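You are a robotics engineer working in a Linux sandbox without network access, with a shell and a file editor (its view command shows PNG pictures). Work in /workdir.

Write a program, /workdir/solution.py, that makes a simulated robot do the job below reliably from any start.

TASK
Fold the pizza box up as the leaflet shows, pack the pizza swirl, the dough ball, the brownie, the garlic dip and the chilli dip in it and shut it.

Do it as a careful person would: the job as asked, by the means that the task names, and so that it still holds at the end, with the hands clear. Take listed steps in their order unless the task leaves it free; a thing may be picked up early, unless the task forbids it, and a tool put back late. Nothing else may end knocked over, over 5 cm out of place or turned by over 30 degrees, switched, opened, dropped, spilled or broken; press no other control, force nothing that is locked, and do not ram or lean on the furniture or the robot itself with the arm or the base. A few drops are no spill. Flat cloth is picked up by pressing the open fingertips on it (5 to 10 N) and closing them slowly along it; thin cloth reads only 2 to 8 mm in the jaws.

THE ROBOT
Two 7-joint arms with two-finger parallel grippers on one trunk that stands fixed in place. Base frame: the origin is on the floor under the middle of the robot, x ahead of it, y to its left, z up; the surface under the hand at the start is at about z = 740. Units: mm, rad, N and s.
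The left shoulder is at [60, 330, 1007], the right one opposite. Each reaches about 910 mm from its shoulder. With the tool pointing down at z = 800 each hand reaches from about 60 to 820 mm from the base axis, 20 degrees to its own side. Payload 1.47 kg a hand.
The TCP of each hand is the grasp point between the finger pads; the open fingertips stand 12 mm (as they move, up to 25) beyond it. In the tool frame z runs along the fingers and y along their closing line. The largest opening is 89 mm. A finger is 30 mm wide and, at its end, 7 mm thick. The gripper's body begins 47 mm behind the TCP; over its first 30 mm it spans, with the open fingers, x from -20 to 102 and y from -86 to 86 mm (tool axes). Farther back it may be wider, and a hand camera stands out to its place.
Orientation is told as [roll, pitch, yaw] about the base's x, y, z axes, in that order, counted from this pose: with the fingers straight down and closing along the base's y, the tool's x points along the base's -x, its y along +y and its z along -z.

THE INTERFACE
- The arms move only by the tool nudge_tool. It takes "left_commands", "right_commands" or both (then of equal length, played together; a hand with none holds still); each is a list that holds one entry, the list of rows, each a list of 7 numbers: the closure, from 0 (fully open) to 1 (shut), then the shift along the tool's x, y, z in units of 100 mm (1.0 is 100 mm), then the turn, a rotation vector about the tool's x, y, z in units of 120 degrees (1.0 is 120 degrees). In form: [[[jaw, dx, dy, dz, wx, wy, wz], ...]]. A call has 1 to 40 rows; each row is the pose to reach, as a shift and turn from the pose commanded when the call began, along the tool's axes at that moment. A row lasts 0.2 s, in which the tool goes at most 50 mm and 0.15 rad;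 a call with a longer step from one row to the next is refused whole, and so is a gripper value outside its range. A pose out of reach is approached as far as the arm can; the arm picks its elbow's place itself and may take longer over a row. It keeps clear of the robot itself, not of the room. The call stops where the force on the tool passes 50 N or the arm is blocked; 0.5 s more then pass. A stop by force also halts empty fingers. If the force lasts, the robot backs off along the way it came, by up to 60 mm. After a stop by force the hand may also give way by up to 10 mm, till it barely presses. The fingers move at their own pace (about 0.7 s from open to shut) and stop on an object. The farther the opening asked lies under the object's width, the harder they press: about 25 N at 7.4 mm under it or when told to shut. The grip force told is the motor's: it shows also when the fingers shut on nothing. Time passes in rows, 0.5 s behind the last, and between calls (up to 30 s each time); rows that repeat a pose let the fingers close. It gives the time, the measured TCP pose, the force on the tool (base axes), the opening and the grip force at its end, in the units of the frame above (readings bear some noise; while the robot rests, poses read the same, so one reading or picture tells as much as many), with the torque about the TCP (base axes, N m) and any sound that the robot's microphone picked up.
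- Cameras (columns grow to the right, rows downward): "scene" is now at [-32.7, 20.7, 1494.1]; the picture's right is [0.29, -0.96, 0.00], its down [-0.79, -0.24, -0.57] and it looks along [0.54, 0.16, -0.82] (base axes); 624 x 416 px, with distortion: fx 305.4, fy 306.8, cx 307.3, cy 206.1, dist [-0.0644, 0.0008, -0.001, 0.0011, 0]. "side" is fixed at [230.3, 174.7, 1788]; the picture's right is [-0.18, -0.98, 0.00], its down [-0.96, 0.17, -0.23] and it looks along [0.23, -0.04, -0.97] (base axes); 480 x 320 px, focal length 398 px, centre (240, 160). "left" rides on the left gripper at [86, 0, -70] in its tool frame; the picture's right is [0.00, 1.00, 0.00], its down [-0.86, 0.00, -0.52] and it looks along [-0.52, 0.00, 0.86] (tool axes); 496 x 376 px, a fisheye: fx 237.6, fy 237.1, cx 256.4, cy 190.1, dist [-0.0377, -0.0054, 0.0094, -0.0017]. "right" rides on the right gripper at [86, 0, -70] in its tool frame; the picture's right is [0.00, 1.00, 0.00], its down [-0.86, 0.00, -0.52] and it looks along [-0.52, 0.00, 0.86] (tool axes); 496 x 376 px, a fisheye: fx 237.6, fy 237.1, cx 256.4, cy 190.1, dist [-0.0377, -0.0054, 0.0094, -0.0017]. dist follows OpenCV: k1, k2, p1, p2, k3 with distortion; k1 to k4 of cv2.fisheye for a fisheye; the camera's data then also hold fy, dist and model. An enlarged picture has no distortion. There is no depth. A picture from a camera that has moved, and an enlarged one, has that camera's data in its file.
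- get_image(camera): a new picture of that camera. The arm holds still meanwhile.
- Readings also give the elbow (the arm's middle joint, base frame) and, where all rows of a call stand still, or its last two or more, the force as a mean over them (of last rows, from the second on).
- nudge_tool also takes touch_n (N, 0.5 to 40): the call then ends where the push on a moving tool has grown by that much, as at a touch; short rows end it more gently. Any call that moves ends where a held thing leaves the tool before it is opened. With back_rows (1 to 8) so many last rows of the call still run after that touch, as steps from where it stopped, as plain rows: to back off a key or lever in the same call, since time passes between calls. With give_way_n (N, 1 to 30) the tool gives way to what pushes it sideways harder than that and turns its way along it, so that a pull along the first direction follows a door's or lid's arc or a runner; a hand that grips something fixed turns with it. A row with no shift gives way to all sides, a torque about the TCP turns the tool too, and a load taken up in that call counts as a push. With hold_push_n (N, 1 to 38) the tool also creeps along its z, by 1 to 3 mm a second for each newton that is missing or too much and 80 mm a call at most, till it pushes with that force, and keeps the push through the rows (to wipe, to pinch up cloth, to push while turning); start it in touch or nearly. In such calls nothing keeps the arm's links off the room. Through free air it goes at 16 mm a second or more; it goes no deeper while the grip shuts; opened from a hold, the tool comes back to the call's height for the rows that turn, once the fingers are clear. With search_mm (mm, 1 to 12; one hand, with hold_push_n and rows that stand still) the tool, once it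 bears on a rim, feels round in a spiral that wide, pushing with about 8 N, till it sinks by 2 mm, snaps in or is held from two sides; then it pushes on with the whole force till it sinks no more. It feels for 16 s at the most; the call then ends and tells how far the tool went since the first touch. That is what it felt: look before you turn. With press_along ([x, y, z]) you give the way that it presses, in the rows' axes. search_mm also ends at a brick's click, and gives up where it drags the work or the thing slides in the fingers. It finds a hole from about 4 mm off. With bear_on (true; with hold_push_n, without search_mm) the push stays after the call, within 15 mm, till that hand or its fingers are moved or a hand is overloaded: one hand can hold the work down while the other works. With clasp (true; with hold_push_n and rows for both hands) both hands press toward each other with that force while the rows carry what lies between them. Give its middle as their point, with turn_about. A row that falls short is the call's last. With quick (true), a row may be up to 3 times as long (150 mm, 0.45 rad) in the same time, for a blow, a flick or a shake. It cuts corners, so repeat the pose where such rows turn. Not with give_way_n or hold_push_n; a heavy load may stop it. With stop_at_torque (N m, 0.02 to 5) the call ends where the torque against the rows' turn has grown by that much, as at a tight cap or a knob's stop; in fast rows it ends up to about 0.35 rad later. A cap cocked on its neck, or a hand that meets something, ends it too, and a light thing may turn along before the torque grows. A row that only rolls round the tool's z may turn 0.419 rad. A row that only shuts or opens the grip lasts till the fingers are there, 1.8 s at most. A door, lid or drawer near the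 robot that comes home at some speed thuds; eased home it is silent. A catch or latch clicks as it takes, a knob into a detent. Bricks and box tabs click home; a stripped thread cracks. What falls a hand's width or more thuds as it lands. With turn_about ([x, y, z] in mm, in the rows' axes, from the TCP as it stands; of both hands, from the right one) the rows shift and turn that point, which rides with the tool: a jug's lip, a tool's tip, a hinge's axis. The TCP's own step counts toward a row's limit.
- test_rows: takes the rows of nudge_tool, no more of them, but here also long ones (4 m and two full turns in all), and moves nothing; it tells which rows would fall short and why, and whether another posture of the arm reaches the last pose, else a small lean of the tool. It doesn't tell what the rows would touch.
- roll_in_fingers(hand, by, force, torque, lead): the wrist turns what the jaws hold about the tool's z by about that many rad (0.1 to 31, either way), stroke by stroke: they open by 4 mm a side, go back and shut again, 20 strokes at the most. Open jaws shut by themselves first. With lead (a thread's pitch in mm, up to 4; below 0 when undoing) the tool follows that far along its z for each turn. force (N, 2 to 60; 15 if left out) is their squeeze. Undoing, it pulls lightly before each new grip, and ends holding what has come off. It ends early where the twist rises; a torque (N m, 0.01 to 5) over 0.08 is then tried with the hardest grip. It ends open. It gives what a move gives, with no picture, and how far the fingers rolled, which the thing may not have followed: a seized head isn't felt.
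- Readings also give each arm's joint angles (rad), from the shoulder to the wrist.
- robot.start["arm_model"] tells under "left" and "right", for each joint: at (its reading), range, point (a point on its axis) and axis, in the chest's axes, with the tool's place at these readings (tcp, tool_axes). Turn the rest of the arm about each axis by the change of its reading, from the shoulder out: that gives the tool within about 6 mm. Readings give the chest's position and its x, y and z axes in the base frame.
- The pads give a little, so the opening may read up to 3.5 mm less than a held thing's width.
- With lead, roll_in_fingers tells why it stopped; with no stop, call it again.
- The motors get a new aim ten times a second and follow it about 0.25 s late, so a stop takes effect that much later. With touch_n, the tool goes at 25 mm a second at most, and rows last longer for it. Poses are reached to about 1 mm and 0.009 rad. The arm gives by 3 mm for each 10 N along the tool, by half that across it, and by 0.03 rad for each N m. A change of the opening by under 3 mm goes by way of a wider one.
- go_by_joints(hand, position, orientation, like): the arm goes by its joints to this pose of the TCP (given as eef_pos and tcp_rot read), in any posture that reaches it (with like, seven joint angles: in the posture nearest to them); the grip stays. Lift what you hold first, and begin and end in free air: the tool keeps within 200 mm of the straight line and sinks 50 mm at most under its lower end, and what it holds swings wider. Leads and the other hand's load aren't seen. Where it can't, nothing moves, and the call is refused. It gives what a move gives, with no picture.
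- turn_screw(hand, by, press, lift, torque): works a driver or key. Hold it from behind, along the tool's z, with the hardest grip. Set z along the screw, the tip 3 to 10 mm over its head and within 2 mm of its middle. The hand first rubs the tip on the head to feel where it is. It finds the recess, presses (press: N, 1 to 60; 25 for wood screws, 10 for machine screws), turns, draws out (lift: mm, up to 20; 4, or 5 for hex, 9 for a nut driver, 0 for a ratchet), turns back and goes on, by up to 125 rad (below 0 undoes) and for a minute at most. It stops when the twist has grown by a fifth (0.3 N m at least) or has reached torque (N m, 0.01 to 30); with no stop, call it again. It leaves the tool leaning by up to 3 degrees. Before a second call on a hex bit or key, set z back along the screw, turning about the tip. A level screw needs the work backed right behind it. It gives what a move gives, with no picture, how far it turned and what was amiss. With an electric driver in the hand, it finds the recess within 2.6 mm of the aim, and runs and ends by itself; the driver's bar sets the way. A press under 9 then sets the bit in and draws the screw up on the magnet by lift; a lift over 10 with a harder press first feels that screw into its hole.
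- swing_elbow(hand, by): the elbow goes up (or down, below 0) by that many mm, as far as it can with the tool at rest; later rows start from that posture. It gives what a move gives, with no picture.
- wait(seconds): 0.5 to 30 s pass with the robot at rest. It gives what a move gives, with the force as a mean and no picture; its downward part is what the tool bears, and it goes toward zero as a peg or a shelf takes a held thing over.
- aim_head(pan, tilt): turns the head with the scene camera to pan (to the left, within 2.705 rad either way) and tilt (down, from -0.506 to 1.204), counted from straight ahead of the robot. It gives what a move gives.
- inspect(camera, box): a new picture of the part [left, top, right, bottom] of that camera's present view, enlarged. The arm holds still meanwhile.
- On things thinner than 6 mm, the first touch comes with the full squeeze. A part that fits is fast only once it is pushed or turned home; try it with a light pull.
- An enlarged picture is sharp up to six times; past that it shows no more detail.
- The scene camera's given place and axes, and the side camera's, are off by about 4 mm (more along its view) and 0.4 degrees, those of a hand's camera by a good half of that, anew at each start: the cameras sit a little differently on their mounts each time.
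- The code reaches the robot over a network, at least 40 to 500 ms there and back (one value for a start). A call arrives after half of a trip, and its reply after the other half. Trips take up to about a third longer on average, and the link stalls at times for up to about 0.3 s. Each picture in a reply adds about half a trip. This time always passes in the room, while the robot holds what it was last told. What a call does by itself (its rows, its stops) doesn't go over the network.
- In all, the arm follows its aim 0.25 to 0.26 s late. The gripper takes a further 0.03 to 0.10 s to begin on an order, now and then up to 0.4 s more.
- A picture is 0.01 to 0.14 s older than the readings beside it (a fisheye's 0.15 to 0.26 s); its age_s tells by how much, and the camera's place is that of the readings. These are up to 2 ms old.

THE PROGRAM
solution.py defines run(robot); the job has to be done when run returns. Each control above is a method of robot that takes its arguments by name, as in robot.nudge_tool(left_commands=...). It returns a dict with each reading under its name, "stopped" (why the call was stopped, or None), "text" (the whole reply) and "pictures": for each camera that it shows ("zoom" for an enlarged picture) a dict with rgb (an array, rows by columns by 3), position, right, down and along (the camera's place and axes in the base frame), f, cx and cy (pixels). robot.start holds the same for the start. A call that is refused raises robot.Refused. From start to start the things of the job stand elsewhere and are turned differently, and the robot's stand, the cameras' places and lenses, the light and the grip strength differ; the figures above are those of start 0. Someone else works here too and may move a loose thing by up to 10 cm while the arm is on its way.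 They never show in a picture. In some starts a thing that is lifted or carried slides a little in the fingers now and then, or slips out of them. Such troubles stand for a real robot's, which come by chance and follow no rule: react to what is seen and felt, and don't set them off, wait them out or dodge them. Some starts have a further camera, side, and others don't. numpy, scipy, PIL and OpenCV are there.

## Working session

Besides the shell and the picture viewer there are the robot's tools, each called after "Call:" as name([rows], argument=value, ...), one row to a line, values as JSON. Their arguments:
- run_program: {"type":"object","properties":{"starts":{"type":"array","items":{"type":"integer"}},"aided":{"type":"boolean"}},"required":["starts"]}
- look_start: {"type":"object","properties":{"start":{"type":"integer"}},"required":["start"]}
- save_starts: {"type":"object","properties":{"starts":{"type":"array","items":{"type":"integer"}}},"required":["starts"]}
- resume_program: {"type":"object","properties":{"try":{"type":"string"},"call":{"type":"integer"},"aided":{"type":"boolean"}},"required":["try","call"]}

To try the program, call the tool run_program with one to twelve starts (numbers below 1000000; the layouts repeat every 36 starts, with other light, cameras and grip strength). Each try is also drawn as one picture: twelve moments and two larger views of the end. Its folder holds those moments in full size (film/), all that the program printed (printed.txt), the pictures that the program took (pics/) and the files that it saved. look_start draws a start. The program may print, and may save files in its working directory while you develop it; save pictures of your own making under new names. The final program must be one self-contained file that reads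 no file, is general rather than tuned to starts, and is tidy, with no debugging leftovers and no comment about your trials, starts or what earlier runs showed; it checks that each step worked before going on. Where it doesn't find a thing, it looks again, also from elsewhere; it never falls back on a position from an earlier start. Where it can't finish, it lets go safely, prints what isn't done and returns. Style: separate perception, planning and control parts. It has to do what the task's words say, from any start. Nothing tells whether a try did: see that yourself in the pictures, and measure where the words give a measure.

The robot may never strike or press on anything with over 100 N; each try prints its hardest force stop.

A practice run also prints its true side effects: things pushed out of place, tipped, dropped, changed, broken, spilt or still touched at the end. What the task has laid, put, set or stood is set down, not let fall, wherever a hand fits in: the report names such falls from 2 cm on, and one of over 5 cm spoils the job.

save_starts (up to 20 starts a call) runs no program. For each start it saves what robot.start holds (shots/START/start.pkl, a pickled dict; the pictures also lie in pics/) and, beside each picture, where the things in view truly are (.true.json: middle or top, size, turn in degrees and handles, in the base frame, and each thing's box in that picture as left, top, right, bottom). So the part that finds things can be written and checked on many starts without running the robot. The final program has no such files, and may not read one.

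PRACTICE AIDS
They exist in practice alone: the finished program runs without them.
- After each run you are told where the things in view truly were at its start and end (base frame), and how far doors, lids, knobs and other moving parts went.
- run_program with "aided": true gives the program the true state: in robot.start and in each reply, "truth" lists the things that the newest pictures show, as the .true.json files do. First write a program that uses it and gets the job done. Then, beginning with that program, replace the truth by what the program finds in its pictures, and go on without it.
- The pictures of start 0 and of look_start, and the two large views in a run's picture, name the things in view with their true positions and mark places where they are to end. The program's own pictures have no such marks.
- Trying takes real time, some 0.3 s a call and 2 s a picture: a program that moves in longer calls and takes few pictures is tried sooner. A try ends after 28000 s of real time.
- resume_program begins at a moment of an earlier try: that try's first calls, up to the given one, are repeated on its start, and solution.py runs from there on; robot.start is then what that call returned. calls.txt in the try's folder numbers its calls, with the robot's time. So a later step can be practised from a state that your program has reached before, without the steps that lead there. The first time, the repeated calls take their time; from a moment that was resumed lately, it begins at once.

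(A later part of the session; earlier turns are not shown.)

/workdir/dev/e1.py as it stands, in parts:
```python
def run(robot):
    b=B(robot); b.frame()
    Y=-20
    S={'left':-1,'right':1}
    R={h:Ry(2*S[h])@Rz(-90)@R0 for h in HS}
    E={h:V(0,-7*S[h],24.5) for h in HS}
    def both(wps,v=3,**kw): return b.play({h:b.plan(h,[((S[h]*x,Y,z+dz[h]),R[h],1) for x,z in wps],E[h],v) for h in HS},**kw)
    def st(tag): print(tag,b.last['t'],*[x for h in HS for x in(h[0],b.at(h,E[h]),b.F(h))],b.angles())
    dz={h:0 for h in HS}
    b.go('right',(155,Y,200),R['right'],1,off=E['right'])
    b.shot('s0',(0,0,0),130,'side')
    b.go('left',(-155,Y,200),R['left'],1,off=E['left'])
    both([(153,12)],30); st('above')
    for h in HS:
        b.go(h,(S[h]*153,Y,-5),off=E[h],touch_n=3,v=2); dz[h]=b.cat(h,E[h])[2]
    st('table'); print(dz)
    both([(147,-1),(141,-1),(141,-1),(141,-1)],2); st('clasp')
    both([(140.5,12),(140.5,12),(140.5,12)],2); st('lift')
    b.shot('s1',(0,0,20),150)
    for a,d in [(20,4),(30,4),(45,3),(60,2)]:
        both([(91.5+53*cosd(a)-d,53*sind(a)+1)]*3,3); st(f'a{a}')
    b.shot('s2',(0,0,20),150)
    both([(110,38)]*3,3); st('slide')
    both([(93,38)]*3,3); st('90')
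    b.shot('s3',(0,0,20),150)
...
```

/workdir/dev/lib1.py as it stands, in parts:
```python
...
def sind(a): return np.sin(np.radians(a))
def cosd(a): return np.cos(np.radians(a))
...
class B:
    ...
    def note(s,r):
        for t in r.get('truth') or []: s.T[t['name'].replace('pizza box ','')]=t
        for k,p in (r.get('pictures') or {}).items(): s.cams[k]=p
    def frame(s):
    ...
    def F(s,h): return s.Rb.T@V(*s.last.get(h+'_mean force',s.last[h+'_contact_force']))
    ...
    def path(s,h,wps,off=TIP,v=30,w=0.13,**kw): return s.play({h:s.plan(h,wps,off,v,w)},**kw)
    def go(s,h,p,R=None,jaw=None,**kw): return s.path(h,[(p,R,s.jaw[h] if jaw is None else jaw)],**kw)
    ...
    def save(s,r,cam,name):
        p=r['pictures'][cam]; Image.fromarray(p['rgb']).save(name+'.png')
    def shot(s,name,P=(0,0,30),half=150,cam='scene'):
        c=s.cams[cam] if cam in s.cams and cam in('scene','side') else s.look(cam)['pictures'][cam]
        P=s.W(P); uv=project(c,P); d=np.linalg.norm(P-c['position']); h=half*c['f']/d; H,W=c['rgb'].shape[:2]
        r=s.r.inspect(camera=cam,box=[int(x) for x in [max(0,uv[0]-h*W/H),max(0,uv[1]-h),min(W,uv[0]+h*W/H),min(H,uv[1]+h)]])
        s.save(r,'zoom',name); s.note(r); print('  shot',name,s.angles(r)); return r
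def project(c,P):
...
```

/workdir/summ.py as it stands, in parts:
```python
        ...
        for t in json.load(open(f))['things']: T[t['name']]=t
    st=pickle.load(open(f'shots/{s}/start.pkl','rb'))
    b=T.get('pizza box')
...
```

Call:
run_program(starts=[20], aided=true)

```text
start 20: the program ran to its end; ended at 77 s after 24 calls; force stops 0; side effects: none; picture: runs/014_start20/film.png
truly, at the start (base frame, mm): pizza box middle [459.0, 193.0, 741.0], turned 171.0 degrees; pizza swirl middle [331.0, 505.0, 761.0], turned 92.0 degrees; pizza box inside top [459.0, 191.0, 743.0], turned 171.0 degrees; dough ball middle [426.0, 508.0, 764.0], turned 132.0 degrees; brownie middle [521.0, 512.0, 760.0], turned 100.0 degrees; garlic dip middle [375.0, 585.0, 762.0], turned -88.0 degrees; chilli dip middle [471.0, 588.0, 762.0], turned -68.0 degrees; pizza box back wall middle [441.0, 71.0, 741.0], turned to -0.0 degrees (shut 90.0, open 0.0); pizza box left back ear middle [557.0, 54.0, 741.0], turned to 0.0 degrees (shut 90.0, open 0.0); pizza box lid middle [423.0, -46.0, 741.0], turned to 0.0 degrees (shut 90.0, open 0.0); pizza box right back ear middle [324.0, 90.0, 741.0], turned to 0.0 degrees (shut 90.0, open 0.0); pizza box left lid wing middle [529.0, -66.0, 741.0], turned to 0.0 degrees (shut 90.0, open 0.0); pizza box left side middle [576.0, 175.0, 741.0], turned to 0.0 degrees (shut 90.0, open 0.0); pizza box right lid wing middle [315.0, -33.0, 741.0], turned to 0.0 degrees (shut 90.0, open 0.0); pizza box right side middle [343.0, 211.0, 741.0], turned to 0.0 degrees (shut 90.0, open 0.0); pizza box lid flap middle [405.0, -158.0, 741.0], turned to 0.0 degrees (shut 90.0, open 0.0)
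truly, at the end (base frame, mm): pizza box middle [459.0, 193.0, 741.0], turned 171.0 degrees; pizza swirl middle [331.0, 505.0, 761.0], turned 92.0 degrees; pizza box inside top [459.0, 191.0, 743.0], turned 171.0 degrees; dough ball middle [426.0, 508.0, 764.0], turned 132.0 degrees; brownie middle [521.0, 512.0, 760.0], turned 100.0 degrees; garlic dip middle [375.0, 585.0, 762.0], turned -88.0 degrees; chilli dip middle [471.0, 588.0, 762.0], turned -68.0 degrees; pizza box right side middle [343.0, 211.0, 741.0], turned to 0.0 degrees (shut 90.0, open 0.0); pizza box left side middle [576.0, 175.0, 741.0], turned to 0.0 degrees (shut 90.0, open 0.0); pizza box right back ear middle [324.0, 90.0, 741.0], turned to 0.0 degrees (shut 90.0, open 0.0); pizza box left back ear middle [557.0, 54.0, 741.0], turned to 0.0 degrees (shut 90.0, open 0.0); pizza box right front ear middle [361.0, 332.0, 741.0], turned to -0.0 degrees (shut 90.0, open 0.0); pizza box left front ear middle [595.0, 296.0, 741.0], turned to -0.0 degrees (shut 90.0, open 0.0); pizza box leaflet middle [737.0, 265.0, 873.0], turned -99.0 degrees; pizza box back wall middle [441.0, 71.0, 741.0], turned to -0.0 degrees (shut 90.0, open 0.0); pizza box front wall middle [478.0, 315.0, 741.0], turned to -0.0 degrees (shut 90.0, open 0.0)
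truly, parts that move: pizza box back wall turns from 90 (shut) to 0 (open) degrees: -0 at the start, -0 to -0 on the way, -0 at the end; pizza box left back ear turns from 90 (shut) to 0 (open) degrees: 0 at the start, 0 to 0 on the way, 0 at the end; pizza box lid turns from 90 (shut) to 0 (open) degrees: 0 at the start, 0 to 0 on the way, 0 at the end; pizza box right back ear turns from 90 (shut) to 0 (open) degrees: 0 at the start, 0 to 0 on the way, 0 at the end; pizza box left lid wing turns from 90 (shut) to 0 (open) degrees: 0 at the start, 0 to 0 on the way, 0 at the end; pizza box left side turns from 90 (shut) to 0 (open) degrees: 0 at the start, 0 to 0 on the way, 0 at the end; pizza box right lid wing turns from 90 (shut) to 0 (open) degrees: 0 at the start, 0 to 0 on the way, 0 at the end; pizza box right side turns from 90 (shut) to 0 (open) degrees: 0 at the start, 0 to 0 on the way, 0 at the end
above 8.9 l [-155.5  -19.6   67.6] [-0.5  0.4  0.6] r [138.8 -32.6  87.1] [-1.8  0.5 -1.6]  [([459.0, 193.0, 741.0], 171.0, 0)]
  !! off by right 47.7 ['right hand out of reach, approached as far as the arm can: row 17 (row 17: the arm is stretched; short by 3.0 mm and 0.0 rad)']
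  !! off by right 51.4 ['right hand out of reach, approached as far as the arm can: row 1 (row 1: the arm is stretched; short by 37.0 mm and 0.0 rad)']
table 22.6 l [-151.4  -21.     0.4] [-0.5  0.4 -0.1] r [143.3 -28.9  44.6] [-0.   0.9  0.2]  [([459.0, 193.0, 741.0], 171.0, 0)]
{'left': np.float64(0.29749010216448823), 'right': np.float64(44.63801099586021)}
clasp 23.8 l [-147.4  -20.6    0.4] [0.1 2.  3.1] r [142.9 -28.7  44.4] [-0.7  0.1 -0.3]  [([459.0, 193.0, 741.0], 171.0, 0)]
lift 26.4 l [-147.6  -20.2   12.5] [-0.2  0.3  0. ] r [141.9 -29.4  56.4] [ 0.3 -0.4  0.2]  [([459.0, 193.0, 741.0], 171.0, 0)]
  shot s1  [([459.0, 193.0, 741.0], 171.0, 0)]
a20 28.7 l [-143.8  -20.6   19.6] [0.  0.  0.1] r [138.9 -29.9  64.2] [-0.  -0.2  0.1]  [([459.0, 193.0, 741.0], 171.0, 0)]
a30 30.6 l [-140.2  -20.3   27.8] [-0.4  0.1 -0.3] r [135.1 -29.6  72.4] [-0.1  0.1  0.1]  [([459.0, 193.0, 741.0], 171.0, 0)]
a45 32.8 l [-132.6  -20.8   39.4] [ 0.1  0.  -0.3] r [128.2 -31.5  82.8] [ 0.  -0.3  0. ]  [([459.0, 193.0, 741.0], 171.0, 0)]
  !! off by right 12.5 []
a60 35.0 l [-122.6  -21.1   47.4] [-0.2  0.1 -0.1] r [118.4 -33.3  91.7] [ 0.3 -0.2 -0.6]  [([459.0, 193.0, 741.0], 171.0, 0)]
  shot s2  [([459.0, 193.0, 741.0], 171.0, 0)]
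slide 38.1 l [-117.   -20.4   39.3] [-0.   0.1 -0.1] r [109.2 -20.1  82. ] [-0.1  0.  -0.1]  [([459.0, 193.0, 741.0], 171.0, 0)]
90 40.6 l [-99.2 -20.3  38.2] [ 0.  -0.1 -0. ] r [ 92.7 -19.9  83. ] [-0.2  0.1 -0.1]  [([459.0, 193.0, 741.0], 171.0, 0)]
  shot s3  [([459.0, 193.0, 741.0], 171.0, 0)]
back 44.3 l [-137.2  -20.4   38.7] [-0.1 -0.2 -0.5] r [124.3 -21.8  83. ] [ 0.1 -0.5  0. ]  [([459.0, 193.0, 741.0], 171.0, 0)]
wait 55.1 l [-137.   -20.3   38.8] [-0.1  0.  -0. ] r [124.1 -21.8  82.3] [ 0. -0.  0.]  [([459.0, 193.0, 741.0], 171.0, 0)]
over 60.5 l [-76.1 -20.4  36.9] [ 0.1 -0.1  0.1] r [ 63.8 -20.9  81.4] [-0.4 -0.1  0.1]  [([459.0, 193.0, 741.0], 171.0, 0)]
back 65.9 l [-136.   -20.8   38.6] [-0.1 -0.2  0.1] r [123.3 -21.9  82.3] [ 0.1 -0.2  0. ]  [([459.0, 193.0, 741.0], 171.0, 0)]
wait 76.6 l [-136.   -20.8   38.6] [-0.  -0.1 -0. ] r [123.3 -21.8  82.4] [0.  0.  0.1]  [([459.0, 193.0, 741.0], 171.0, 0)]
  shot s4  [([459.0, 193.0, 741.0], 171.0, 0)]
```

```bash
cd /workdir; cat > dev/layouts.py <<'E'
import sys; sys.path.insert(0,'dev')
from lib1 import *
S=0.3
xs=np.arange(1050,50,-1/S); ys=np.arange(800,-500,-1/S)
X,Y=np.meshgrid(xs,ys,indexing='ij'); P=np.stack([X,Y,0*X+741],-1)
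tiles=[]
for s in range(36):
    st=pickle.load(open(f'shots/{s}/start.pkl','rb')); out=np.zeros(X.shape+(3,),np.uint8)
    for n in ['scene','side']:
        c=st['pictures'][n]; uv=project(c,P).astype(np.float32); im=cv2.remap(c['rgb'],uv[...,0],uv[...,1],cv2.INTER_LINEAR); H,W=c['rgb'].shape[:2]
        ok=(uv[...,0]>2)&(uv[...,0]<W-3)&(uv[...,1]>2)&(uv[...,1]<H-3); out[ok]=im[ok]
    out=np.ascontiguousarray(out)
    f=lambda x,y:(int((800-y)*S),int((1050-x)*S))
    cv2.circle(out,f(60,-330),int(720*S),(255,0,0)); cv2.circle(out,f(60,330),int(720*S),(0,255,0))
    for x in range(200,1000,200): cv2.putText(out,str(x),f(x,800),0,0.3,(255,255,0))
    cv2.putText(out,str(s),(350,20),0,0.6,(255,255,0))
    tiles.append(out)
for k in range(2):
    t=tiles[18*k:18*k+18]+[tiles[0]*0]*2
    Image.fromarray(np.vstack([np.hstack(t[5*i:5*i+5]) for i in range(4)])).save(f'lay{k}.png')
E
python3 dev/layouts.py
```

```text
(no output)
```

View /workdir/lay0.png

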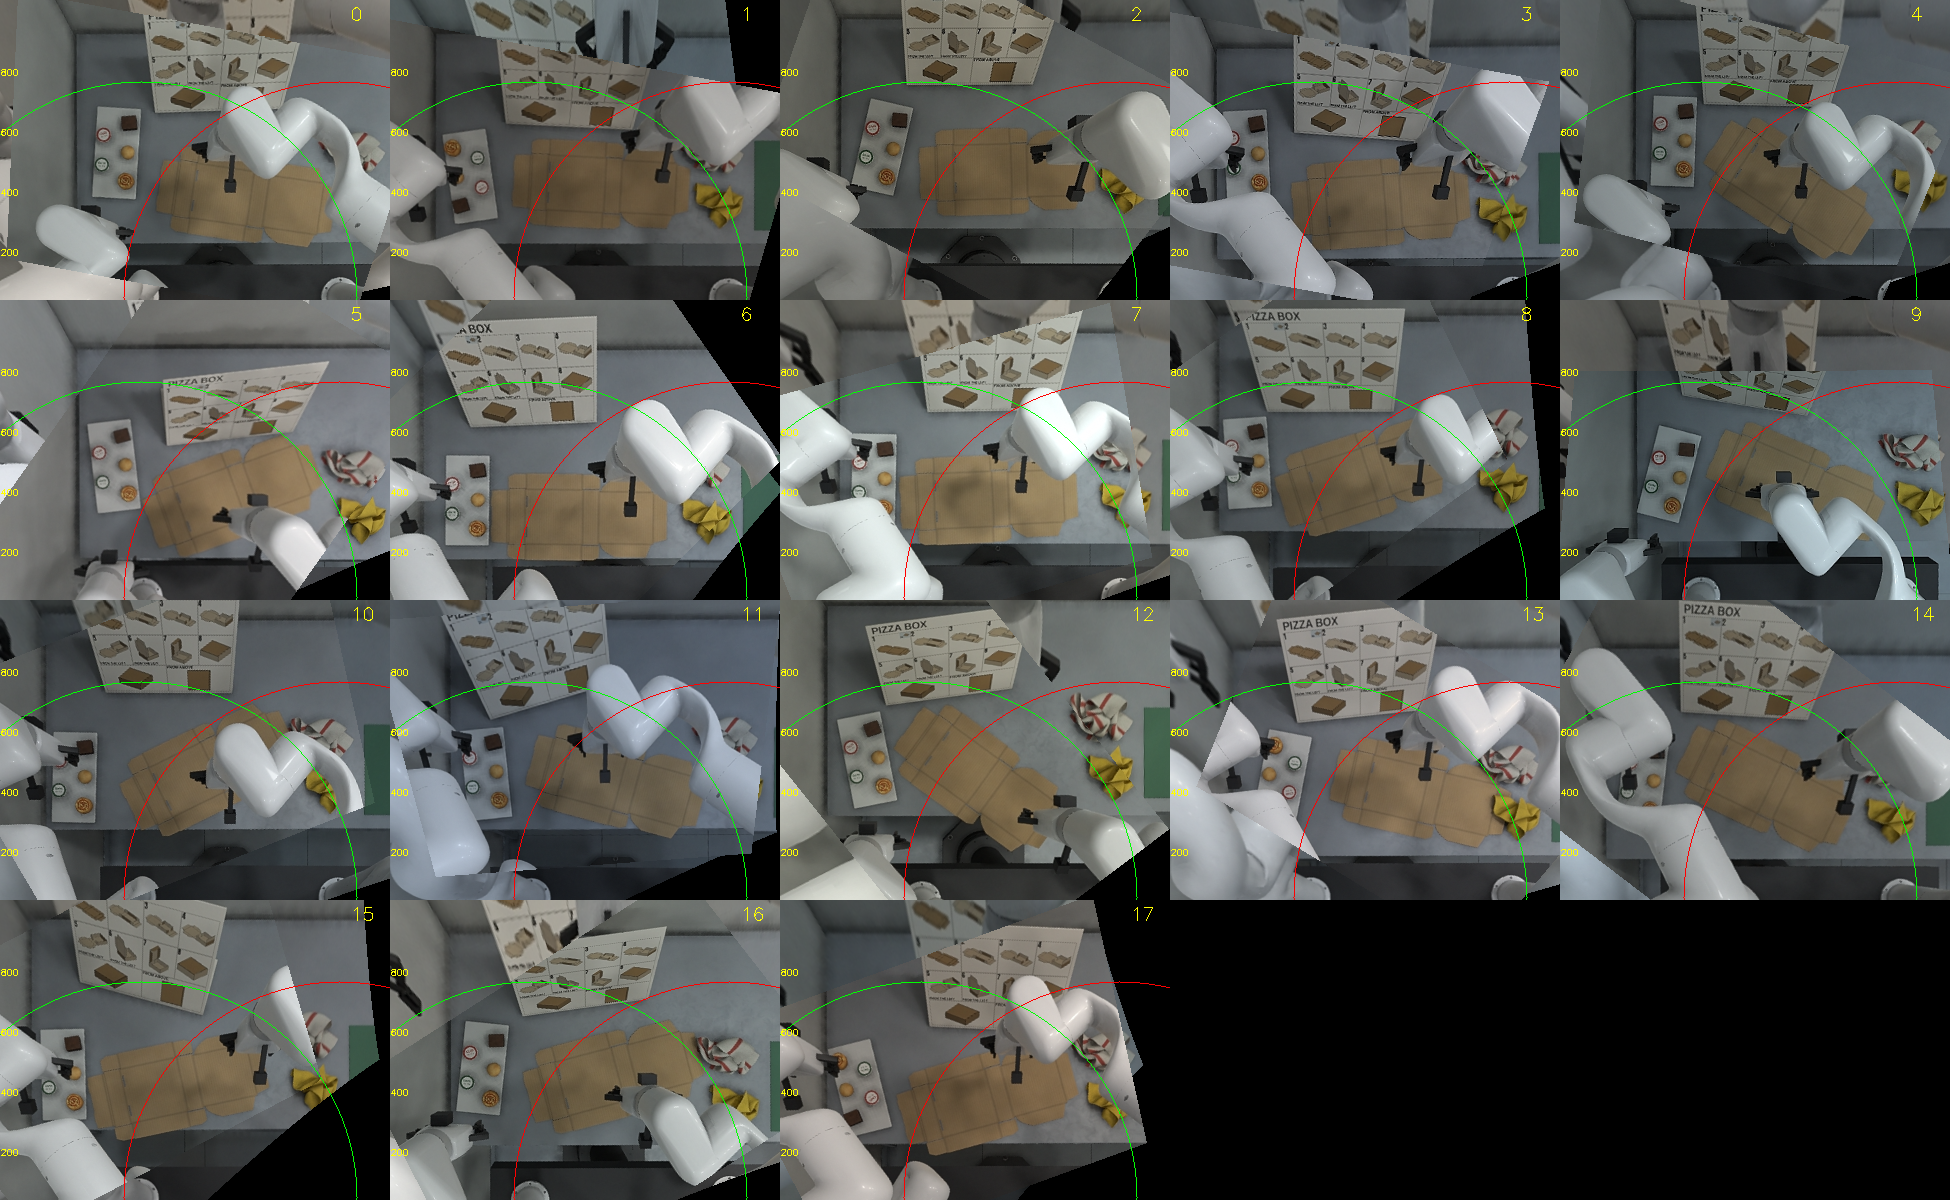

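View /workdir/lay1.png

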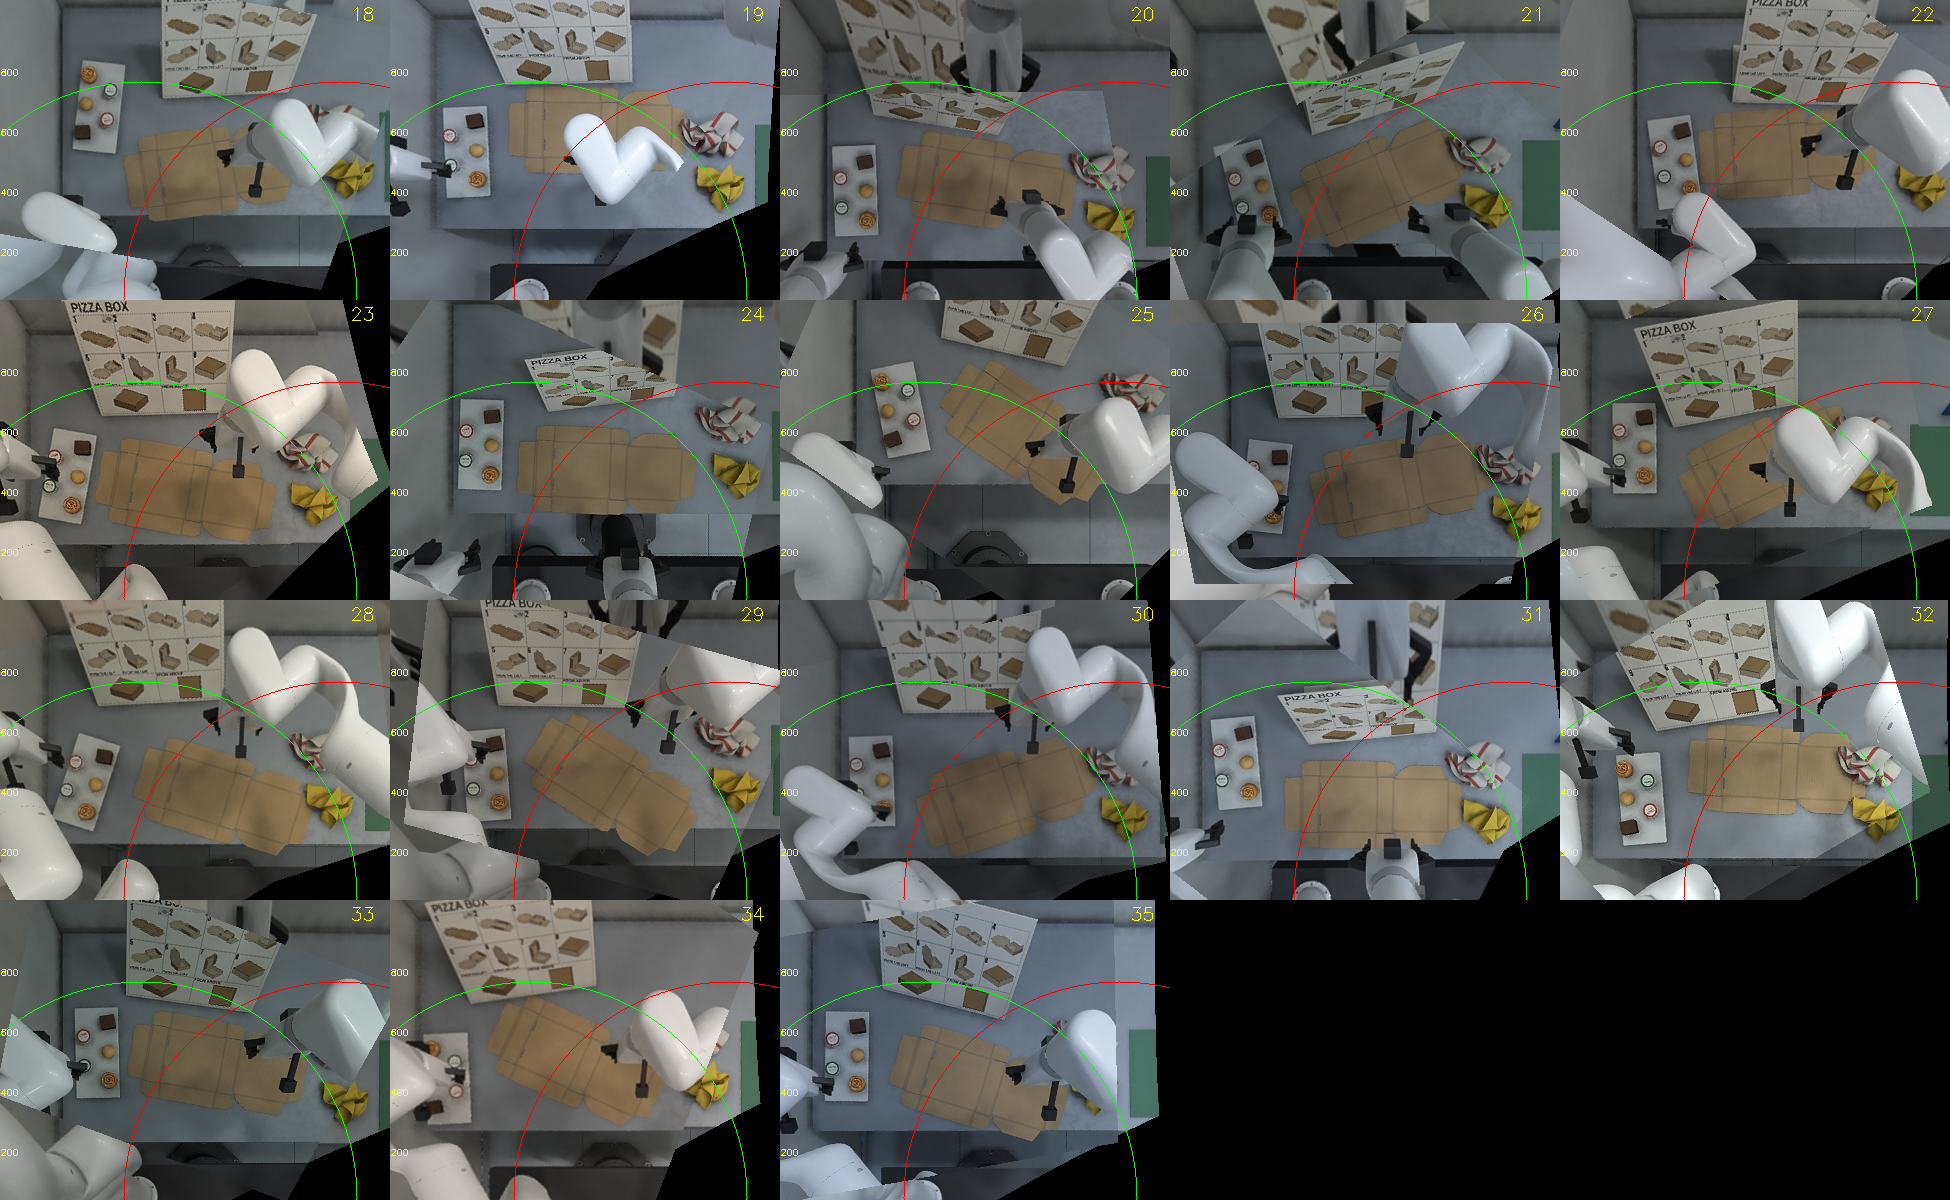

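```bash
cd /workdir; python3 - <<'E'
s=open('dev/e1.py').read()
s=s.replace("S={'left':-1,'right':1}","S={'left':1,'right':-1}")
s=s.replace("b.go('right',(155,Y,200),R['right'],1,off=E['right'])","b.go('right',(-155,Y-60,150),R['right'],1,off=E['right'])")
s=s.replace("b.go('left',(-155,Y,200),R['left'],1,off=E['left'])","b.go('left',(120,Y+100,250),R['left'],1,off=E['left'])")
open('dev/e1.py','w').write(s)
E
cat dev/lib1.py dev/e1.py > solution.py
```

```text
(no output)
```

Call:
run_program(starts=[30], aided=true)

```text
start 30: the program ran to its end; ended at 69 s after 23 calls; force stops 0; side effects: none; picture: runs/015_start30/film.png
truly, at the start (base frame, mm): pizza box middle [369.0, 121.0, 741.0], turned -162.0 degrees; pizza swirl middle [348.0, 445.0, 761.0], turned 92.0 degrees; pizza box inside top [370.0, 119.0, 743.0], turned -162.0 degrees; dough ball middle [443.0, 448.0, 764.0], turned 132.0 degrees; brownie middle [538.0, 451.0, 760.0], turned 100.0 degrees; garlic dip middle [393.0, 525.0, 762.0], turned -88.0 degrees; chilli dip middle [489.0, 528.0, 762.0], turned -68.0 degrees; pizza box left back ear middle [520.0, 42.0, 741.0], turned to 0.0 degrees (shut 90.0, open 0.0); pizza box left lid wing middle [549.0, -77.0, 741.0], turned to 0.0 degrees (shut 90.0, open 0.0); pizza box inner wall middle [312.0, 294.0, 741.0], turned to -0.0 degrees (shut 90.0, open 0.0); pizza box back wall middle [408.0, 4.0, 741.0], turned to -0.0 degrees (shut 90.0, open 0.0); pizza box lid middle [446.0, -108.0, 741.0], turned to 0.0 degrees (shut 90.0, open 0.0); pizza box wall top middle [321.0, 266.0, 741.0], turned to -0.0 degrees (shut 90.0, open 0.0); white serving board middle [442.0, 488.0, 745.0], turned -88.0 degrees; pizza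 box left side middle [481.0, 158.0, 741.0], turned to 0.0 degrees (shut 90.0, open 0.0); pizza box front wall middle [330.0, 238.0, 741.0], turned to -0.0 degrees (shut 90.0, open 0.0)
truly, at the end (base frame, mm): pizza box middle [358.0, 117.0, 742.0], turned -162.0 degrees; pizza swirl middle [348.0, 445.0, 761.0], turned 92.0 degrees; pizza box inside top [358.0, 116.0, 743.0], turned -162.0 degrees; dough ball middle [443.0, 448.0, 764.0], turned 132.0 degrees; brownie middle [538.0, 451.0, 760.0], turned 100.0 degrees; garlic dip middle [393.0, 525.0, 762.0], turned -88.0 degrees; chilli dip middle [489.0, 528.0, 762.0], turned -68.0 degrees; pizza box right side middle [246.0, 81.0, 747.0], turned to 11.4 degrees (shut 90.0, open 0.0); pizza box left side middle [470.0, 154.0, 743.0], turned to 3.3 degrees (shut 90.0, open 0.0); pizza box right back ear middle [284.0, -35.0, 747.0], turned to 0.0 degrees (shut 90.0, open 0.0); pizza box left back ear middle [508.0, 37.0, 743.0], turned to -0.1 degrees (shut 90.0, open 0.0); pizza box right front ear middle [208.0, 198.0, 747.0], turned to -0.0 degrees (shut 90.0, open 0.0); pizza box left front ear middle [433.0, 270.0, 743.0], turned to -0.1 degrees (shut 90.0, open 0.0); pizza box back wall middle [396.0, 0.0, 742.0], turned to -0.0 degrees (shut 90.0, open 0.0); pizza box front wall middle [320.0, 235.0, 742.0], turned to 0.1 degrees (shut 90.0, open 0.0); pizza box wall top middle [311.0, 263.0, 742.0], turned to -0.0 degrees (shut 90.0, open 0.0)
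truly, parts that move: pizza box left back ear turns from 90 (shut) to 0 (open) degrees: 0 at the start, -0.1 to 0 on the way, -0.1 at the end; pizza box left lid wing turns from 90 (shut) to 0 (open) degrees: 0 at the start, 0 to 0 on the way, -0 at the end; pizza box inner wall turns from 90 (shut) to 0 (open) degrees: -0 at the start, -0 to -0 on the way, -0 at the end; pizza box back wall turns from 90 (shut) to 0 (open) degrees: -0 at the start, -2.4 to -0 on the way, -0 at the end; pizza box lid turns from 90 (shut) to 0 (open) degrees: 0 at the start, 0 to 0 on the way, 0 at the end; pizza box wall top turns from 90 (shut) to 0 (open) degrees: -0 at the start, -0 to -0 on the way, -0 at the end; pizza box left side turns from 90 (shut) to 0 (open) degrees: 0 at the start, 0 to 3.3 on the way, 3.3 at the end; pizza box front wall turns from 90 (shut) to 0 (open) degrees: -0 at the start, -0 to 0.1 on the way, 0.1 at the end
hot s0  [([369.0, 121.0, 741.0], -162.0, 0)]
above 8.6 l [153.9 -19.4  10.3] [-0.  -0.4  0.6] r [-153.1  -19.5   11.9] [-0.9  0.6  0.2]  [([369.0, 121.0, 741.0], -162.0, 0)]
table 13.2 l [152.9 -19.6   0.2] [0.5 0.3 1. ] r [-153.5  -19.1    0.1] [-1.6  0.4  0.7]  [([369.0, 121.0, 741.0], -162.0, 0)]
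{'left': np.float64(0.25922121494966177), 'right': np.float64(0.15922121494963903)}
clasp 15.8 l [142.9 -20.3   0.1] [ 2.8 -0.5  0.8] r [-143.9  -19.4    0.1] [-5.6 -0.8  5. ]  [([368.0, 121.0, 741.0], -162.0, 0)]
lift 18.3 l [142.8 -19.7  13.4] [ 4.1 -0.2  0.2] r [-143.8  -20.3   11.4] [-3.9  0.  -0.4] back wall=-2 [([368.0, 121.0, 754.0], -161.0, 0)]
  shot s1 back wall=-2 [([368.0, 121.0, 754.0], -161.0, 0)]
a20 20.5 l [143.  -19.3  22. ] [ 7.6 -0.   0. ] r [-142.7  -19.6   17.8] [-8.3 -0.1 -0.3] back wall=-2 [([369.0, 121.0, 761.0], -161.0, 1)]
a30 22.5 l [142.3 -18.9  30. ] [13.1 -0.2 -0.3] r [-142.   -19.8   24.8] [-12.5  -0.1  -0.5] Rside=2 Lside=2 back wall=-2 [([369.0, 122.0, 767.0], -161.0, 1)]
a45 24.6 l [125.6 -20.1  38.2] [ 0.2  0.2 -0. ] r [-125.9  -19.1   39.4] [-0.5 -0.2  0.1] Rside=11 Lside=3 [([358.0, 117.0, 742.0], -162.0, 0)]
a60 26.7 l [116.6 -20.4  47.1] [ 0.4  0.1 -0.1] r [-115.8  -19.9   47.2] [-0.2 -0.2 -0.1] Rside=11 Lside=3 [([358.0, 117.0, 742.0], -162.0, 0)]
  shot s2 Rside=11 Lside=3 [([358.0, 117.0, 742.0], -162.0, 0)]
slide 29.2 l [110.4 -19.7  38.3] [-0.   0.1  0.1] r [-110.   -20.    38.1] [-0.   0.4 -0.2] Rside=11 Lside=3 [([358.0, 117.0, 742.0], -162.0, 0)]
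90 31.5 l [ 93.7 -19.6  37.8] [ 0.1 -0.1 -0.4] r [-92.8 -19.4  38.5] [ 0.3 -0.1  0. ] Lside=3 Rside=11 [([358.0, 117.0, 742.0], -162.0, 0)]
  shot s3 Lside=3 Rside=11 [([358.0, 117.0, 742.0], -162.0, 0)]
back 36.0 l [134.7 -19.4  38.1] [ 0.1 -0.1  0. ] r [-134.6  -19.2   38.5] [-0.1 -0.1  0.2] Rside=11 Lside=3 [([358.0, 117.0, 742.0], -162.0, 0)]
wait 46.7 l [134.8 -19.4  38.1] [-0.   0.  -0.1] r [-134.6  -19.2   38.5] [-0.  -0.1 -0. ] Rside=11 Lside=3 [([358.0, 117.0, 742.0], -162.0, 0)]
over 52.1 l [ 75.1 -19.8  36.7] [-0.2 -0.2 -0.1] r [-75.5 -19.5  36.8] [ 0.  -0.2 -0.1] Lside=3 Rside=11 [([358.0, 117.0, 742.0], -162.0, 0)]
back 57.4 l [134.7 -20.   37.9] [ 0.   0.1 -0.3] r [-134.8  -19.9   38.2] [-0.1  0.1 -0.2] Rside=11 Lside=3 [([358.0, 117.0, 742.0], -162.0, 0)]
wait 68.1 l [134.7 -20.   38. ] [ 0.   0.  -0.1] r [-134.8  -19.8   38.1] [-0.  0.  0.] Rside=11 Lside=3 [([358.0, 117.0, 742.0], -162.0, 0)]
  shot s4 Rside=11 Lside=3 [([358.0, 117.0, 742.0], -162.0, 0)]
```

```bash
cd /workdir; python3 - <<'E'
s=open('dev/e1.py').read()
i=s.index("    both([(147,-1)"); 
s=s[:i]+'''    both([(147,-1),(139,-1)],2)
    both([(137,4),(130,4),(130,4)],2); st('clasp')
    for a,d in [(10,15),(17,15),(25,13),(35,10),(45,8),(60,5)]:
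        both([(91.5+53*cosd(a)-d,53*sind(a)-1)]*3,2); st(f'a{a}')
    b.shot('s2',(0,0,20),150)
    both([(108,38)]*3,3); st('slide')
    both([(92,38)]*3,3); st('90')
    b.shot('s3',(0,0,20),150)
    both([(125,36)]*3,4); st('back')
    b.last=robot.wait(seconds=10); st('wait')
    both([(80,36)]*3,4); st('over')
    both([(115,36)]*3,4); st('back')
    both([(68,32)]*3,4); st('over')
    b.shot('s4',(0,0,20),150)
    both([(115,36)]*3,4); st('back')
    b.last=robot.wait(seconds=10); st('wait')
    b.last=robot.wait(seconds=30); st('wait')
    b.shot('s5',(0,0,20),150)
'''
open('dev/e1.py','w').write(s)
E
cat dev/lib1.py dev/e1.py > solution.py
```

```text
(no output)
```

Call:
run_program(starts=[30], aided=true)

```text
start 30: the program ran to its end; ended at 105 s after 28 calls; force stops 0; side effects: none; picture: runs/016_start30/film.png
truly, at the start (base frame, mm): pizza box middle [369.0, 121.0, 741.0], turned -162.0 degrees; pizza swirl middle [348.0, 445.0, 761.0], turned 92.0 degrees; pizza box inside top [370.0, 119.0, 743.0], turned -162.0 degrees; dough ball middle [443.0, 448.0, 764.0], turned 132.0 degrees; brownie middle [538.0, 451.0, 760.0], turned 100.0 degrees; garlic dip middle [393.0, 525.0, 762.0], turned -88.0 degrees; chilli dip middle [489.0, 528.0, 762.0], turned -68.0 degrees; pizza box left back ear middle [520.0, 42.0, 741.0], turned to 0.0 degrees (shut 90.0, open 0.0); pizza box left lid wing middle [549.0, -77.0, 741.0], turned to 0.0 degrees (shut 90.0, open 0.0); pizza box inner wall middle [312.0, 294.0, 741.0], turned to -0.0 degrees (shut 90.0, open 0.0); pizza box back wall middle [408.0, 4.0, 741.0], turned to -0.0 degrees (shut 90.0, open 0.0); pizza box lid middle [446.0, -108.0, 741.0], turned to 0.0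 degrees (shut 90.0, open 0.0); pizza box wall top middle [321.0, 266.0, 741.0], turned to -0.0 degrees (shut 90.0, open 0.0); white serving board middle [442.0, 488.0, 745.0], turned -88.0 degrees; pizza box left side middle [481.0, 158.0, 741.0], turned to 0.0 degrees (shut 90.0, open 0.0); pizza box front wall middle [330.0, 238.0, 741.0], turned to -0.0 degrees (shut 90.0, open 0.0)
truly, at the end (base frame, mm): pizza box middle [372.0, 121.0, 742.0], turned -162.0 degrees; pizza swirl middle [348.0, 445.0, 761.0], turned 92.0 degrees; pizza box inside top [373.0, 120.0, 743.0], turned -162.0 degrees; dough ball middle [443.0, 448.0, 764.0], turned 132.0 degrees; brownie middle [538.0, 451.0, 760.0], turned 100.0 degrees; garlic dip middle [393.0, 525.0, 762.0], turned -88.0 degrees; chilli dip middle [489.0, 528.0, 762.0], turned -68.0 degrees; pizza box left side middle [485.0, 159.0, 742.0], turned to -0.0 degrees (shut 90.0, open 0.0); pizza box right side middle [260.0, 84.0, 742.0], turned to -0.0 degrees (shut 90.0, open 0.0); pizza box left back ear middle [523.0, 42.0, 742.0], turned to 0.0 degrees (shut 90.0, open 0.0); pizza box right back ear middle [299.0, -32.0, 742.0], turned to 0.1 degrees (shut 90.0, open 0.0); pizza box right front ear middle [222.0, 200.0, 742.0], turned to 0.1 degrees (shut 90.0, open 0.0); pizza box left front ear middle [446.0, 275.0, 742.0], turned to 0.0 degrees (shut 90.0, open 0.0); pizza box back wall middle [411.0, 4.0, 742.0], turned to -0.0 degrees (shut 90.0, open 0.0); pizza box front wall middle [333.0, 238.0, 742.0], turned to 0.0 degrees (shut 90.0, open 0.0); pizza box wall top middle [324.0, 267.0, 742.0], turned to -0.0 degrees (shut 90.0, open 0.0)
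truly, parts that move: pizza box left back ear turns from 90 (shut) to 0 (open) degrees: 0 at the start, 0 to 0 on the way, 0 at the end; pizza box left lid wing turns from 90 (shut) to 0 (open) degrees: 0 at the start, 0 to 0 on the way, -0 at the end; pizza box inner wall turns from 90 (shut) to 0 (open) degrees: -0 at the start, -0 to -0 on the way, -0 at the end; pizza box back wall turns from 90 (shut) to 0 (open) degrees: -0 at the start, -0 to -0 on the way, -0 at the end; pizza box lid turns from 90 (shut) to 0 (open) degrees: 0 at the start, 0 to 0 on the way, 0 at the end; pizza box wall top turns from 90 (shut) to 0 (open) degrees: -0 at the start, -0 to -0 on the way, -0 at the end; pizza box left side turns from 90 (shut) to 0 (open) degrees: 0 at the start, 0 to 0 on the way, -0 at the end; pizza box front wall turns from 90 (shut) to 0 (open) degrees: -0 at the start, -0 to -0 on the way, 0 at the end
.2    0.2] [-1.4  0.6  0.5]  [([369.0, 121.0, 741.0], -162.0, 0)]
{'left': np.float64(0.25922121494966177), 'right': np.float64(0.15922121494963903)}
clasp 18.0 l [129.9 -20.    4.5] [-1.   0.4  0.6] r [-130.   -20.1    4.8] [-0.  -0.1 -0.5]  [([372.0, 121.0, 742.0], -162.0, 0)]
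a10 19.7 l [128.7 -20.3   9.4] [ 0.2 -0.1  0.2] r [-129.   -20.6    8.9] [ 0.1  0.2 -0.2]  [([372.0, 121.0, 742.0], -162.0, 0)]
a17 21.6 l [127.5 -20.2  14.5] [-0.2  0.2 -0.1] r [-127.5  -20.2   15.7] [-0.5  0.   0.3]  [([372.0, 121.0, 742.0], -162.0, 0)]
a25 23.6 l [126.1 -21.   21.6] [ 0.  -0.2  0.1] r [-126.4  -20.6   22.3] [-0.  -0.3  0. ]  [([372.0, 121.0, 742.0], -162.0, 0)]
a35 25.7 l [125.3 -20.4  29.9] [ 0.2  0.1 -0. ] r [-124.1  -21.1   29.4] [-0.  -0.1  0.2]  [([372.0, 121.0, 742.0], -162.0, 0)]
a45 27.8 l [121.  -19.6  37.1] [ 0.1 -0.  -0.3] r [-120.8  -21.    36.3] [ 0.  -0.2 -0.3]  [([372.0, 121.0, 742.0], -162.0, 0)]
a60 30.1 l [113.1 -20.   45. ] [0.3 0.4 0.1] r [-112.8  -20.5   45.2] [-0.4  0.1 -0.2]  [([372.0, 121.0, 742.0], -162.0, 0)]
  shot s2  [([372.0, 121.0, 742.0], -162.0, 0)]
slide 32.4 l [107.6 -20.   37.7] [-0.3 -0.1 -0.1] r [-108.6  -19.8   39.1] [0.2 0.  0.2]  [([372.0, 121.0, 742.0], -162.0, 0)]
90 34.7 l [ 92.1 -19.6  38.6] [-0.  -0.1 -0.1] r [-91.5 -19.6  38.4] [0.  0.3 0. ]  [([372.0, 121.0, 742.0], -162.0, 0)]
  shot s3  [([372.0, 121.0, 742.0], -162.0, 0)]
back 38.3 l [124.5 -19.4  35.7] [-0.  0.  0.] r [-123.8  -20.2   37.3] [-0.3 -0.1  0.1]  [([372.0, 121.0, 742.0], -162.0, 0)]
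wait 49.0 l [124.5 -19.4  35.7] [-0.1 -0.1  0. ] r [-123.8  -20.2   37.3] [0.  0.1 0. ]  [([372.0, 121.0, 742.0], -162.0, 0)]
over 52.5 l [ 79.3 -20.4  35.7] [-0.1  0.2  0.2] r [-79.1 -20.2  36.9] [ 0.1 -0.2  0.2]  [([372.0, 121.0, 742.0], -162.0, 0)]
back 55.5 l [114.2 -20.6  36.8] [-0.1 -0.1 -0.1] r [-114.1  -20.7   36.7] [0.  0.2 0.1]  [([372.0, 121.0, 742.0], -162.0, 0)]
over 59.0 l [ 68.9 -20.2  32.4] [ 0.1 -0.2 -0.4] r [-68.1 -19.5  33.2] [ 0.1 -0.6 -0. ]  [([372.0, 121.0, 742.0], -162.0, 0)]
  shot s4  [([372.0, 121.0, 742.0], -162.0, 0)]
back 63.0 l [113.7 -19.8  35.3] [-0.  -0.3  0.1] r [-115.3  -20.5   36.2] [-0.   0.3 -0. ]  [([372.0, 121.0, 742.0], -162.0, 0)]
wait 73.7 l [113.7 -19.8  35.4] [-0.1  0.   0. ] r [-115.3  -20.4   36.1] [ 0.   0.  -0.1]  [([372.0, 121.0, 742.0], -162.0, 0)]
wait 104.4 l [113.7 -19.8  35.4] [ 0.  -0.1 -0. ] r [-115.3  -20.4   36.1] [ 0. -0. -0.]  [([372.0, 121.0, 742.0], -162.0, 0)]
  shot s5  [([372.0, 121.0, 742.0], -162.0, 0)]
```

```bash
cd /workdir; python3 - <<'E'
s=open('dev/e1.py').read()
s=s.replace('''    both([(147,-1),(139,-1)],2)
    both([(137,4),(130,4),(130,4)],2); st('clasp')
''','''    both([(150,-4),(146,-4),(146,-4)],2); st('146')
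    both([(140,-4)]*3,2); st('140')
    both([(135,-4)]*3,2); st('135')
    both([(131,-2)]*3,2); st('131')
    both([(130,4)]*3,2); st('clasp')
    if b.F('left')[0]<4: b.shot('s1',(0,0,20),150); return
''')
open('dev/e1.py','w').write(s)
E
cat dev/lib1.py dev/e1.py > solution.py
```

```text
(no output)
```

Call:
run_program(starts=[30], aided=true)

```text
start 30: the program ran to its end; ended at 23 s after 12 calls; force stops 1, the hardest at 50 N; side effects: pizza box left side is still touched; picture: runs/017_start30/film.png
truly, at the start (base frame, mm): pizza box middle [369.0, 121.0, 741.0], turned -162.0 degrees; pizza swirl middle [348.0, 445.0, 761.0], turned 92.0 degrees; pizza box inside top [370.0, 119.0, 743.0], turned -162.0 degrees; dough ball middle [443.0, 448.0, 764.0], turned 132.0 degrees; brownie middle [538.0, 451.0, 760.0], turned 100.0 degrees; garlic dip middle [393.0, 525.0, 762.0], turned -88.0 degrees; chilli dip middle [489.0, 528.0, 762.0], turned -68.0 degrees; pizza box left back ear middle [520.0, 42.0, 741.0], turned to 0.0 degrees (shut 90.0, open 0.0); pizza box left lid wing middle [549.0, -77.0, 741.0], turned to 0.0 degrees (shut 90.0, open 0.0); pizza box inner wall middle [312.0, 294.0, 741.0], turned to -0.0 degrees (shut 90.0, open 0.0); pizza box back wall middle [408.0, 4.0, 741.0], turned to -0.0 degrees (shut 90.0, open 0.0); pizza box lid middle [446.0, -108.0, 741.0], turned to 0.0 degrees (shut 90.0, open 0.0); pizza box wall top middle [321.0, 266.0, 741.0], turned to -0.0 degrees (shut 90.0, open 0.0); white serving board middle [442.0, 488.0, 745.0], turned -88.0 degrees; pizza box left side middle [481.0, 158.0, 741.0], turned to 0.0 degrees (shut 90.0, open 0.0); pizza box front wall middle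 [330.0, 238.0, 741.0], turned to -0.0 degrees (shut 90.0, open 0.0)
truly, at the end (base frame, mm): pizza box middle [372.0, 121.0, 742.0], turned -161.0 degrees; pizza swirl middle [348.0, 445.0, 761.0], turned 92.0 degrees; pizza box inside top [372.0, 119.0, 743.0], turned -161.0 degrees; dough ball middle [443.0, 448.0, 764.0], turned 132.0 degrees; brownie middle [538.0, 451.0, 760.0], turned 100.0 degrees; garlic dip middle [393.0, 525.0, 762.0], turned -88.0 degrees; chilli dip middle [489.0, 528.0, 762.0], turned -68.0 degrees; pizza box left side middle [484.0, 158.0, 741.0], turned to -0.0 degrees (shut 90.0, open 0.0); pizza box right side middle [260.0, 83.0, 742.0], turned to -0.0 degrees (shut 90.0, open 0.0); pizza box left back ear middle [523.0, 42.0, 742.0], turned to 0.5 degrees (shut 90.0, open 0.0); pizza box right back ear middle [299.0, -33.0, 742.0], turned to 0.4 degrees (shut 90.0, open 0.0); pizza box right front ear middle [221.0, 199.0, 742.0], turned to 0.1 degrees (shut 90.0, open 0.0); pizza box left front ear middle [444.0, 274.0, 742.0], turned to 0.3 degrees (shut 90.0, open 0.0); pizza box back wall middle [411.0, 4.0, 742.0], turned to 0.0 degrees (shut 90.0, open 0.0); pizza box front wall middle [332.0, 237.0, 742.0], turned to 0.0 degrees (shut 90.0, open 0.0); pizza box wall top middle [323.0, 266.0, 742.0], turned to -0.0 degrees (shut 90.0, open 0.0)
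truly, parts that move: pizza box left back ear turns from 90 (shut) to 0 (open) degrees: 0 at the start, 0 to 0.5 on the way, 0.5 at the end; pizza box left lid wing turns from 90 (shut) to 0 (open) degrees: 0 at the start, 0 to 0 on the way, -0 at the end; pizza box inner wall turns from 90 (shut) to 0 (open) degrees: -0 at the start, -0 to -0 on the way, -0 at the end; pizza box back wall turns from 90 (shut) to 0 (open) degrees: -0 at the start, -0 to -0 on the way, 0 at the end; pizza box lid turns from 90 (shut) to 0 (open) degrees: 0 at the start, 0 to 0 on the way, 0 at the end; pizza box wall top turns from 90 (shut) to 0 (open) degrees: -0 at the start, -0 to -0 on the way, -0 at the end; pizza box left side turns from 90 (shut) to 0 (open) degrees: 0 at the start, -0.1 to 0 on the way, -0 at the end; pizza box front wall turns from 90 (shut) to 0 (open) degrees: -0 at the start, -0 to -0 on the way, 0 at the end
box [369. 121. 740.] 18.0 0
  shot s0  [([369.0, 121.0, 741.0], -162.0, 0)]
above 8.7 l [153.8 -20.2  10. ] [ 0.2 -0.6  0.8] r [-153.   -20.1   12.2] [-1.   0.6  0.2]  [([369.0, 121.0, 741.0], -162.0, 0)]
table 13.3 l [153.1 -19.6   0.3] [-0.8  0.2 -0.1] r [-153.4  -20.1    0.2] [-0.8  0.1  0.3]  [([369.0, 121.0, 741.0], -162.0, 0)]
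{'left': np.float64(0.25922121494966177), 'right': np.float64(0.15922121494963903)}
146 15.2 l [148.8 -19.8   0.1] [3.  0.4 4.3] r [-149.6  -19.     0. ] [-8.  -2.  11.9]  [([369.0, 121.0, 741.0], -162.0, 0)]
140 17.0 l [143.7 -20.3   0.2] [3.9 0.8 4.6] r [-143.2  -18.2    0.2] [-7.4  0.5 11.5]  [([369.0, 121.0, 742.0], -162.0, 0)]
135 18.7 l [142.5 -19.6  -0. ] [ 9.3 -0.1  2.3] r [-142.9  -18.1    0.1] [-14.9  -1.   13.5]  [([369.0, 121.0, 741.0], -161.0, 0)]
  !! stopped stopped in row 5 (left hand): the force on the tool passed its limit at 50 N (the readings are from after the stop); the commanded pose is now the measured one
131 20.5 l [140.8 -18.4   3.1] [13.6 -0.3  2.6] r [-141.4  -19.3   -0.1] [-20.   -0.3  11.2]  [([376.0, 124.0, 742.0], -162.0, 0)]
clasp 23.0 l [131.  -20.2   3.1] [1.2 0.5 3.1] r [-130.5  -19.     4. ] [-0.3 -0.2  0.3]  [([372.0, 121.0, 742.0], -161.0, 0)]
  shot s1  [([372.0, 121.0, 742.0], -161.0, 0)]
```

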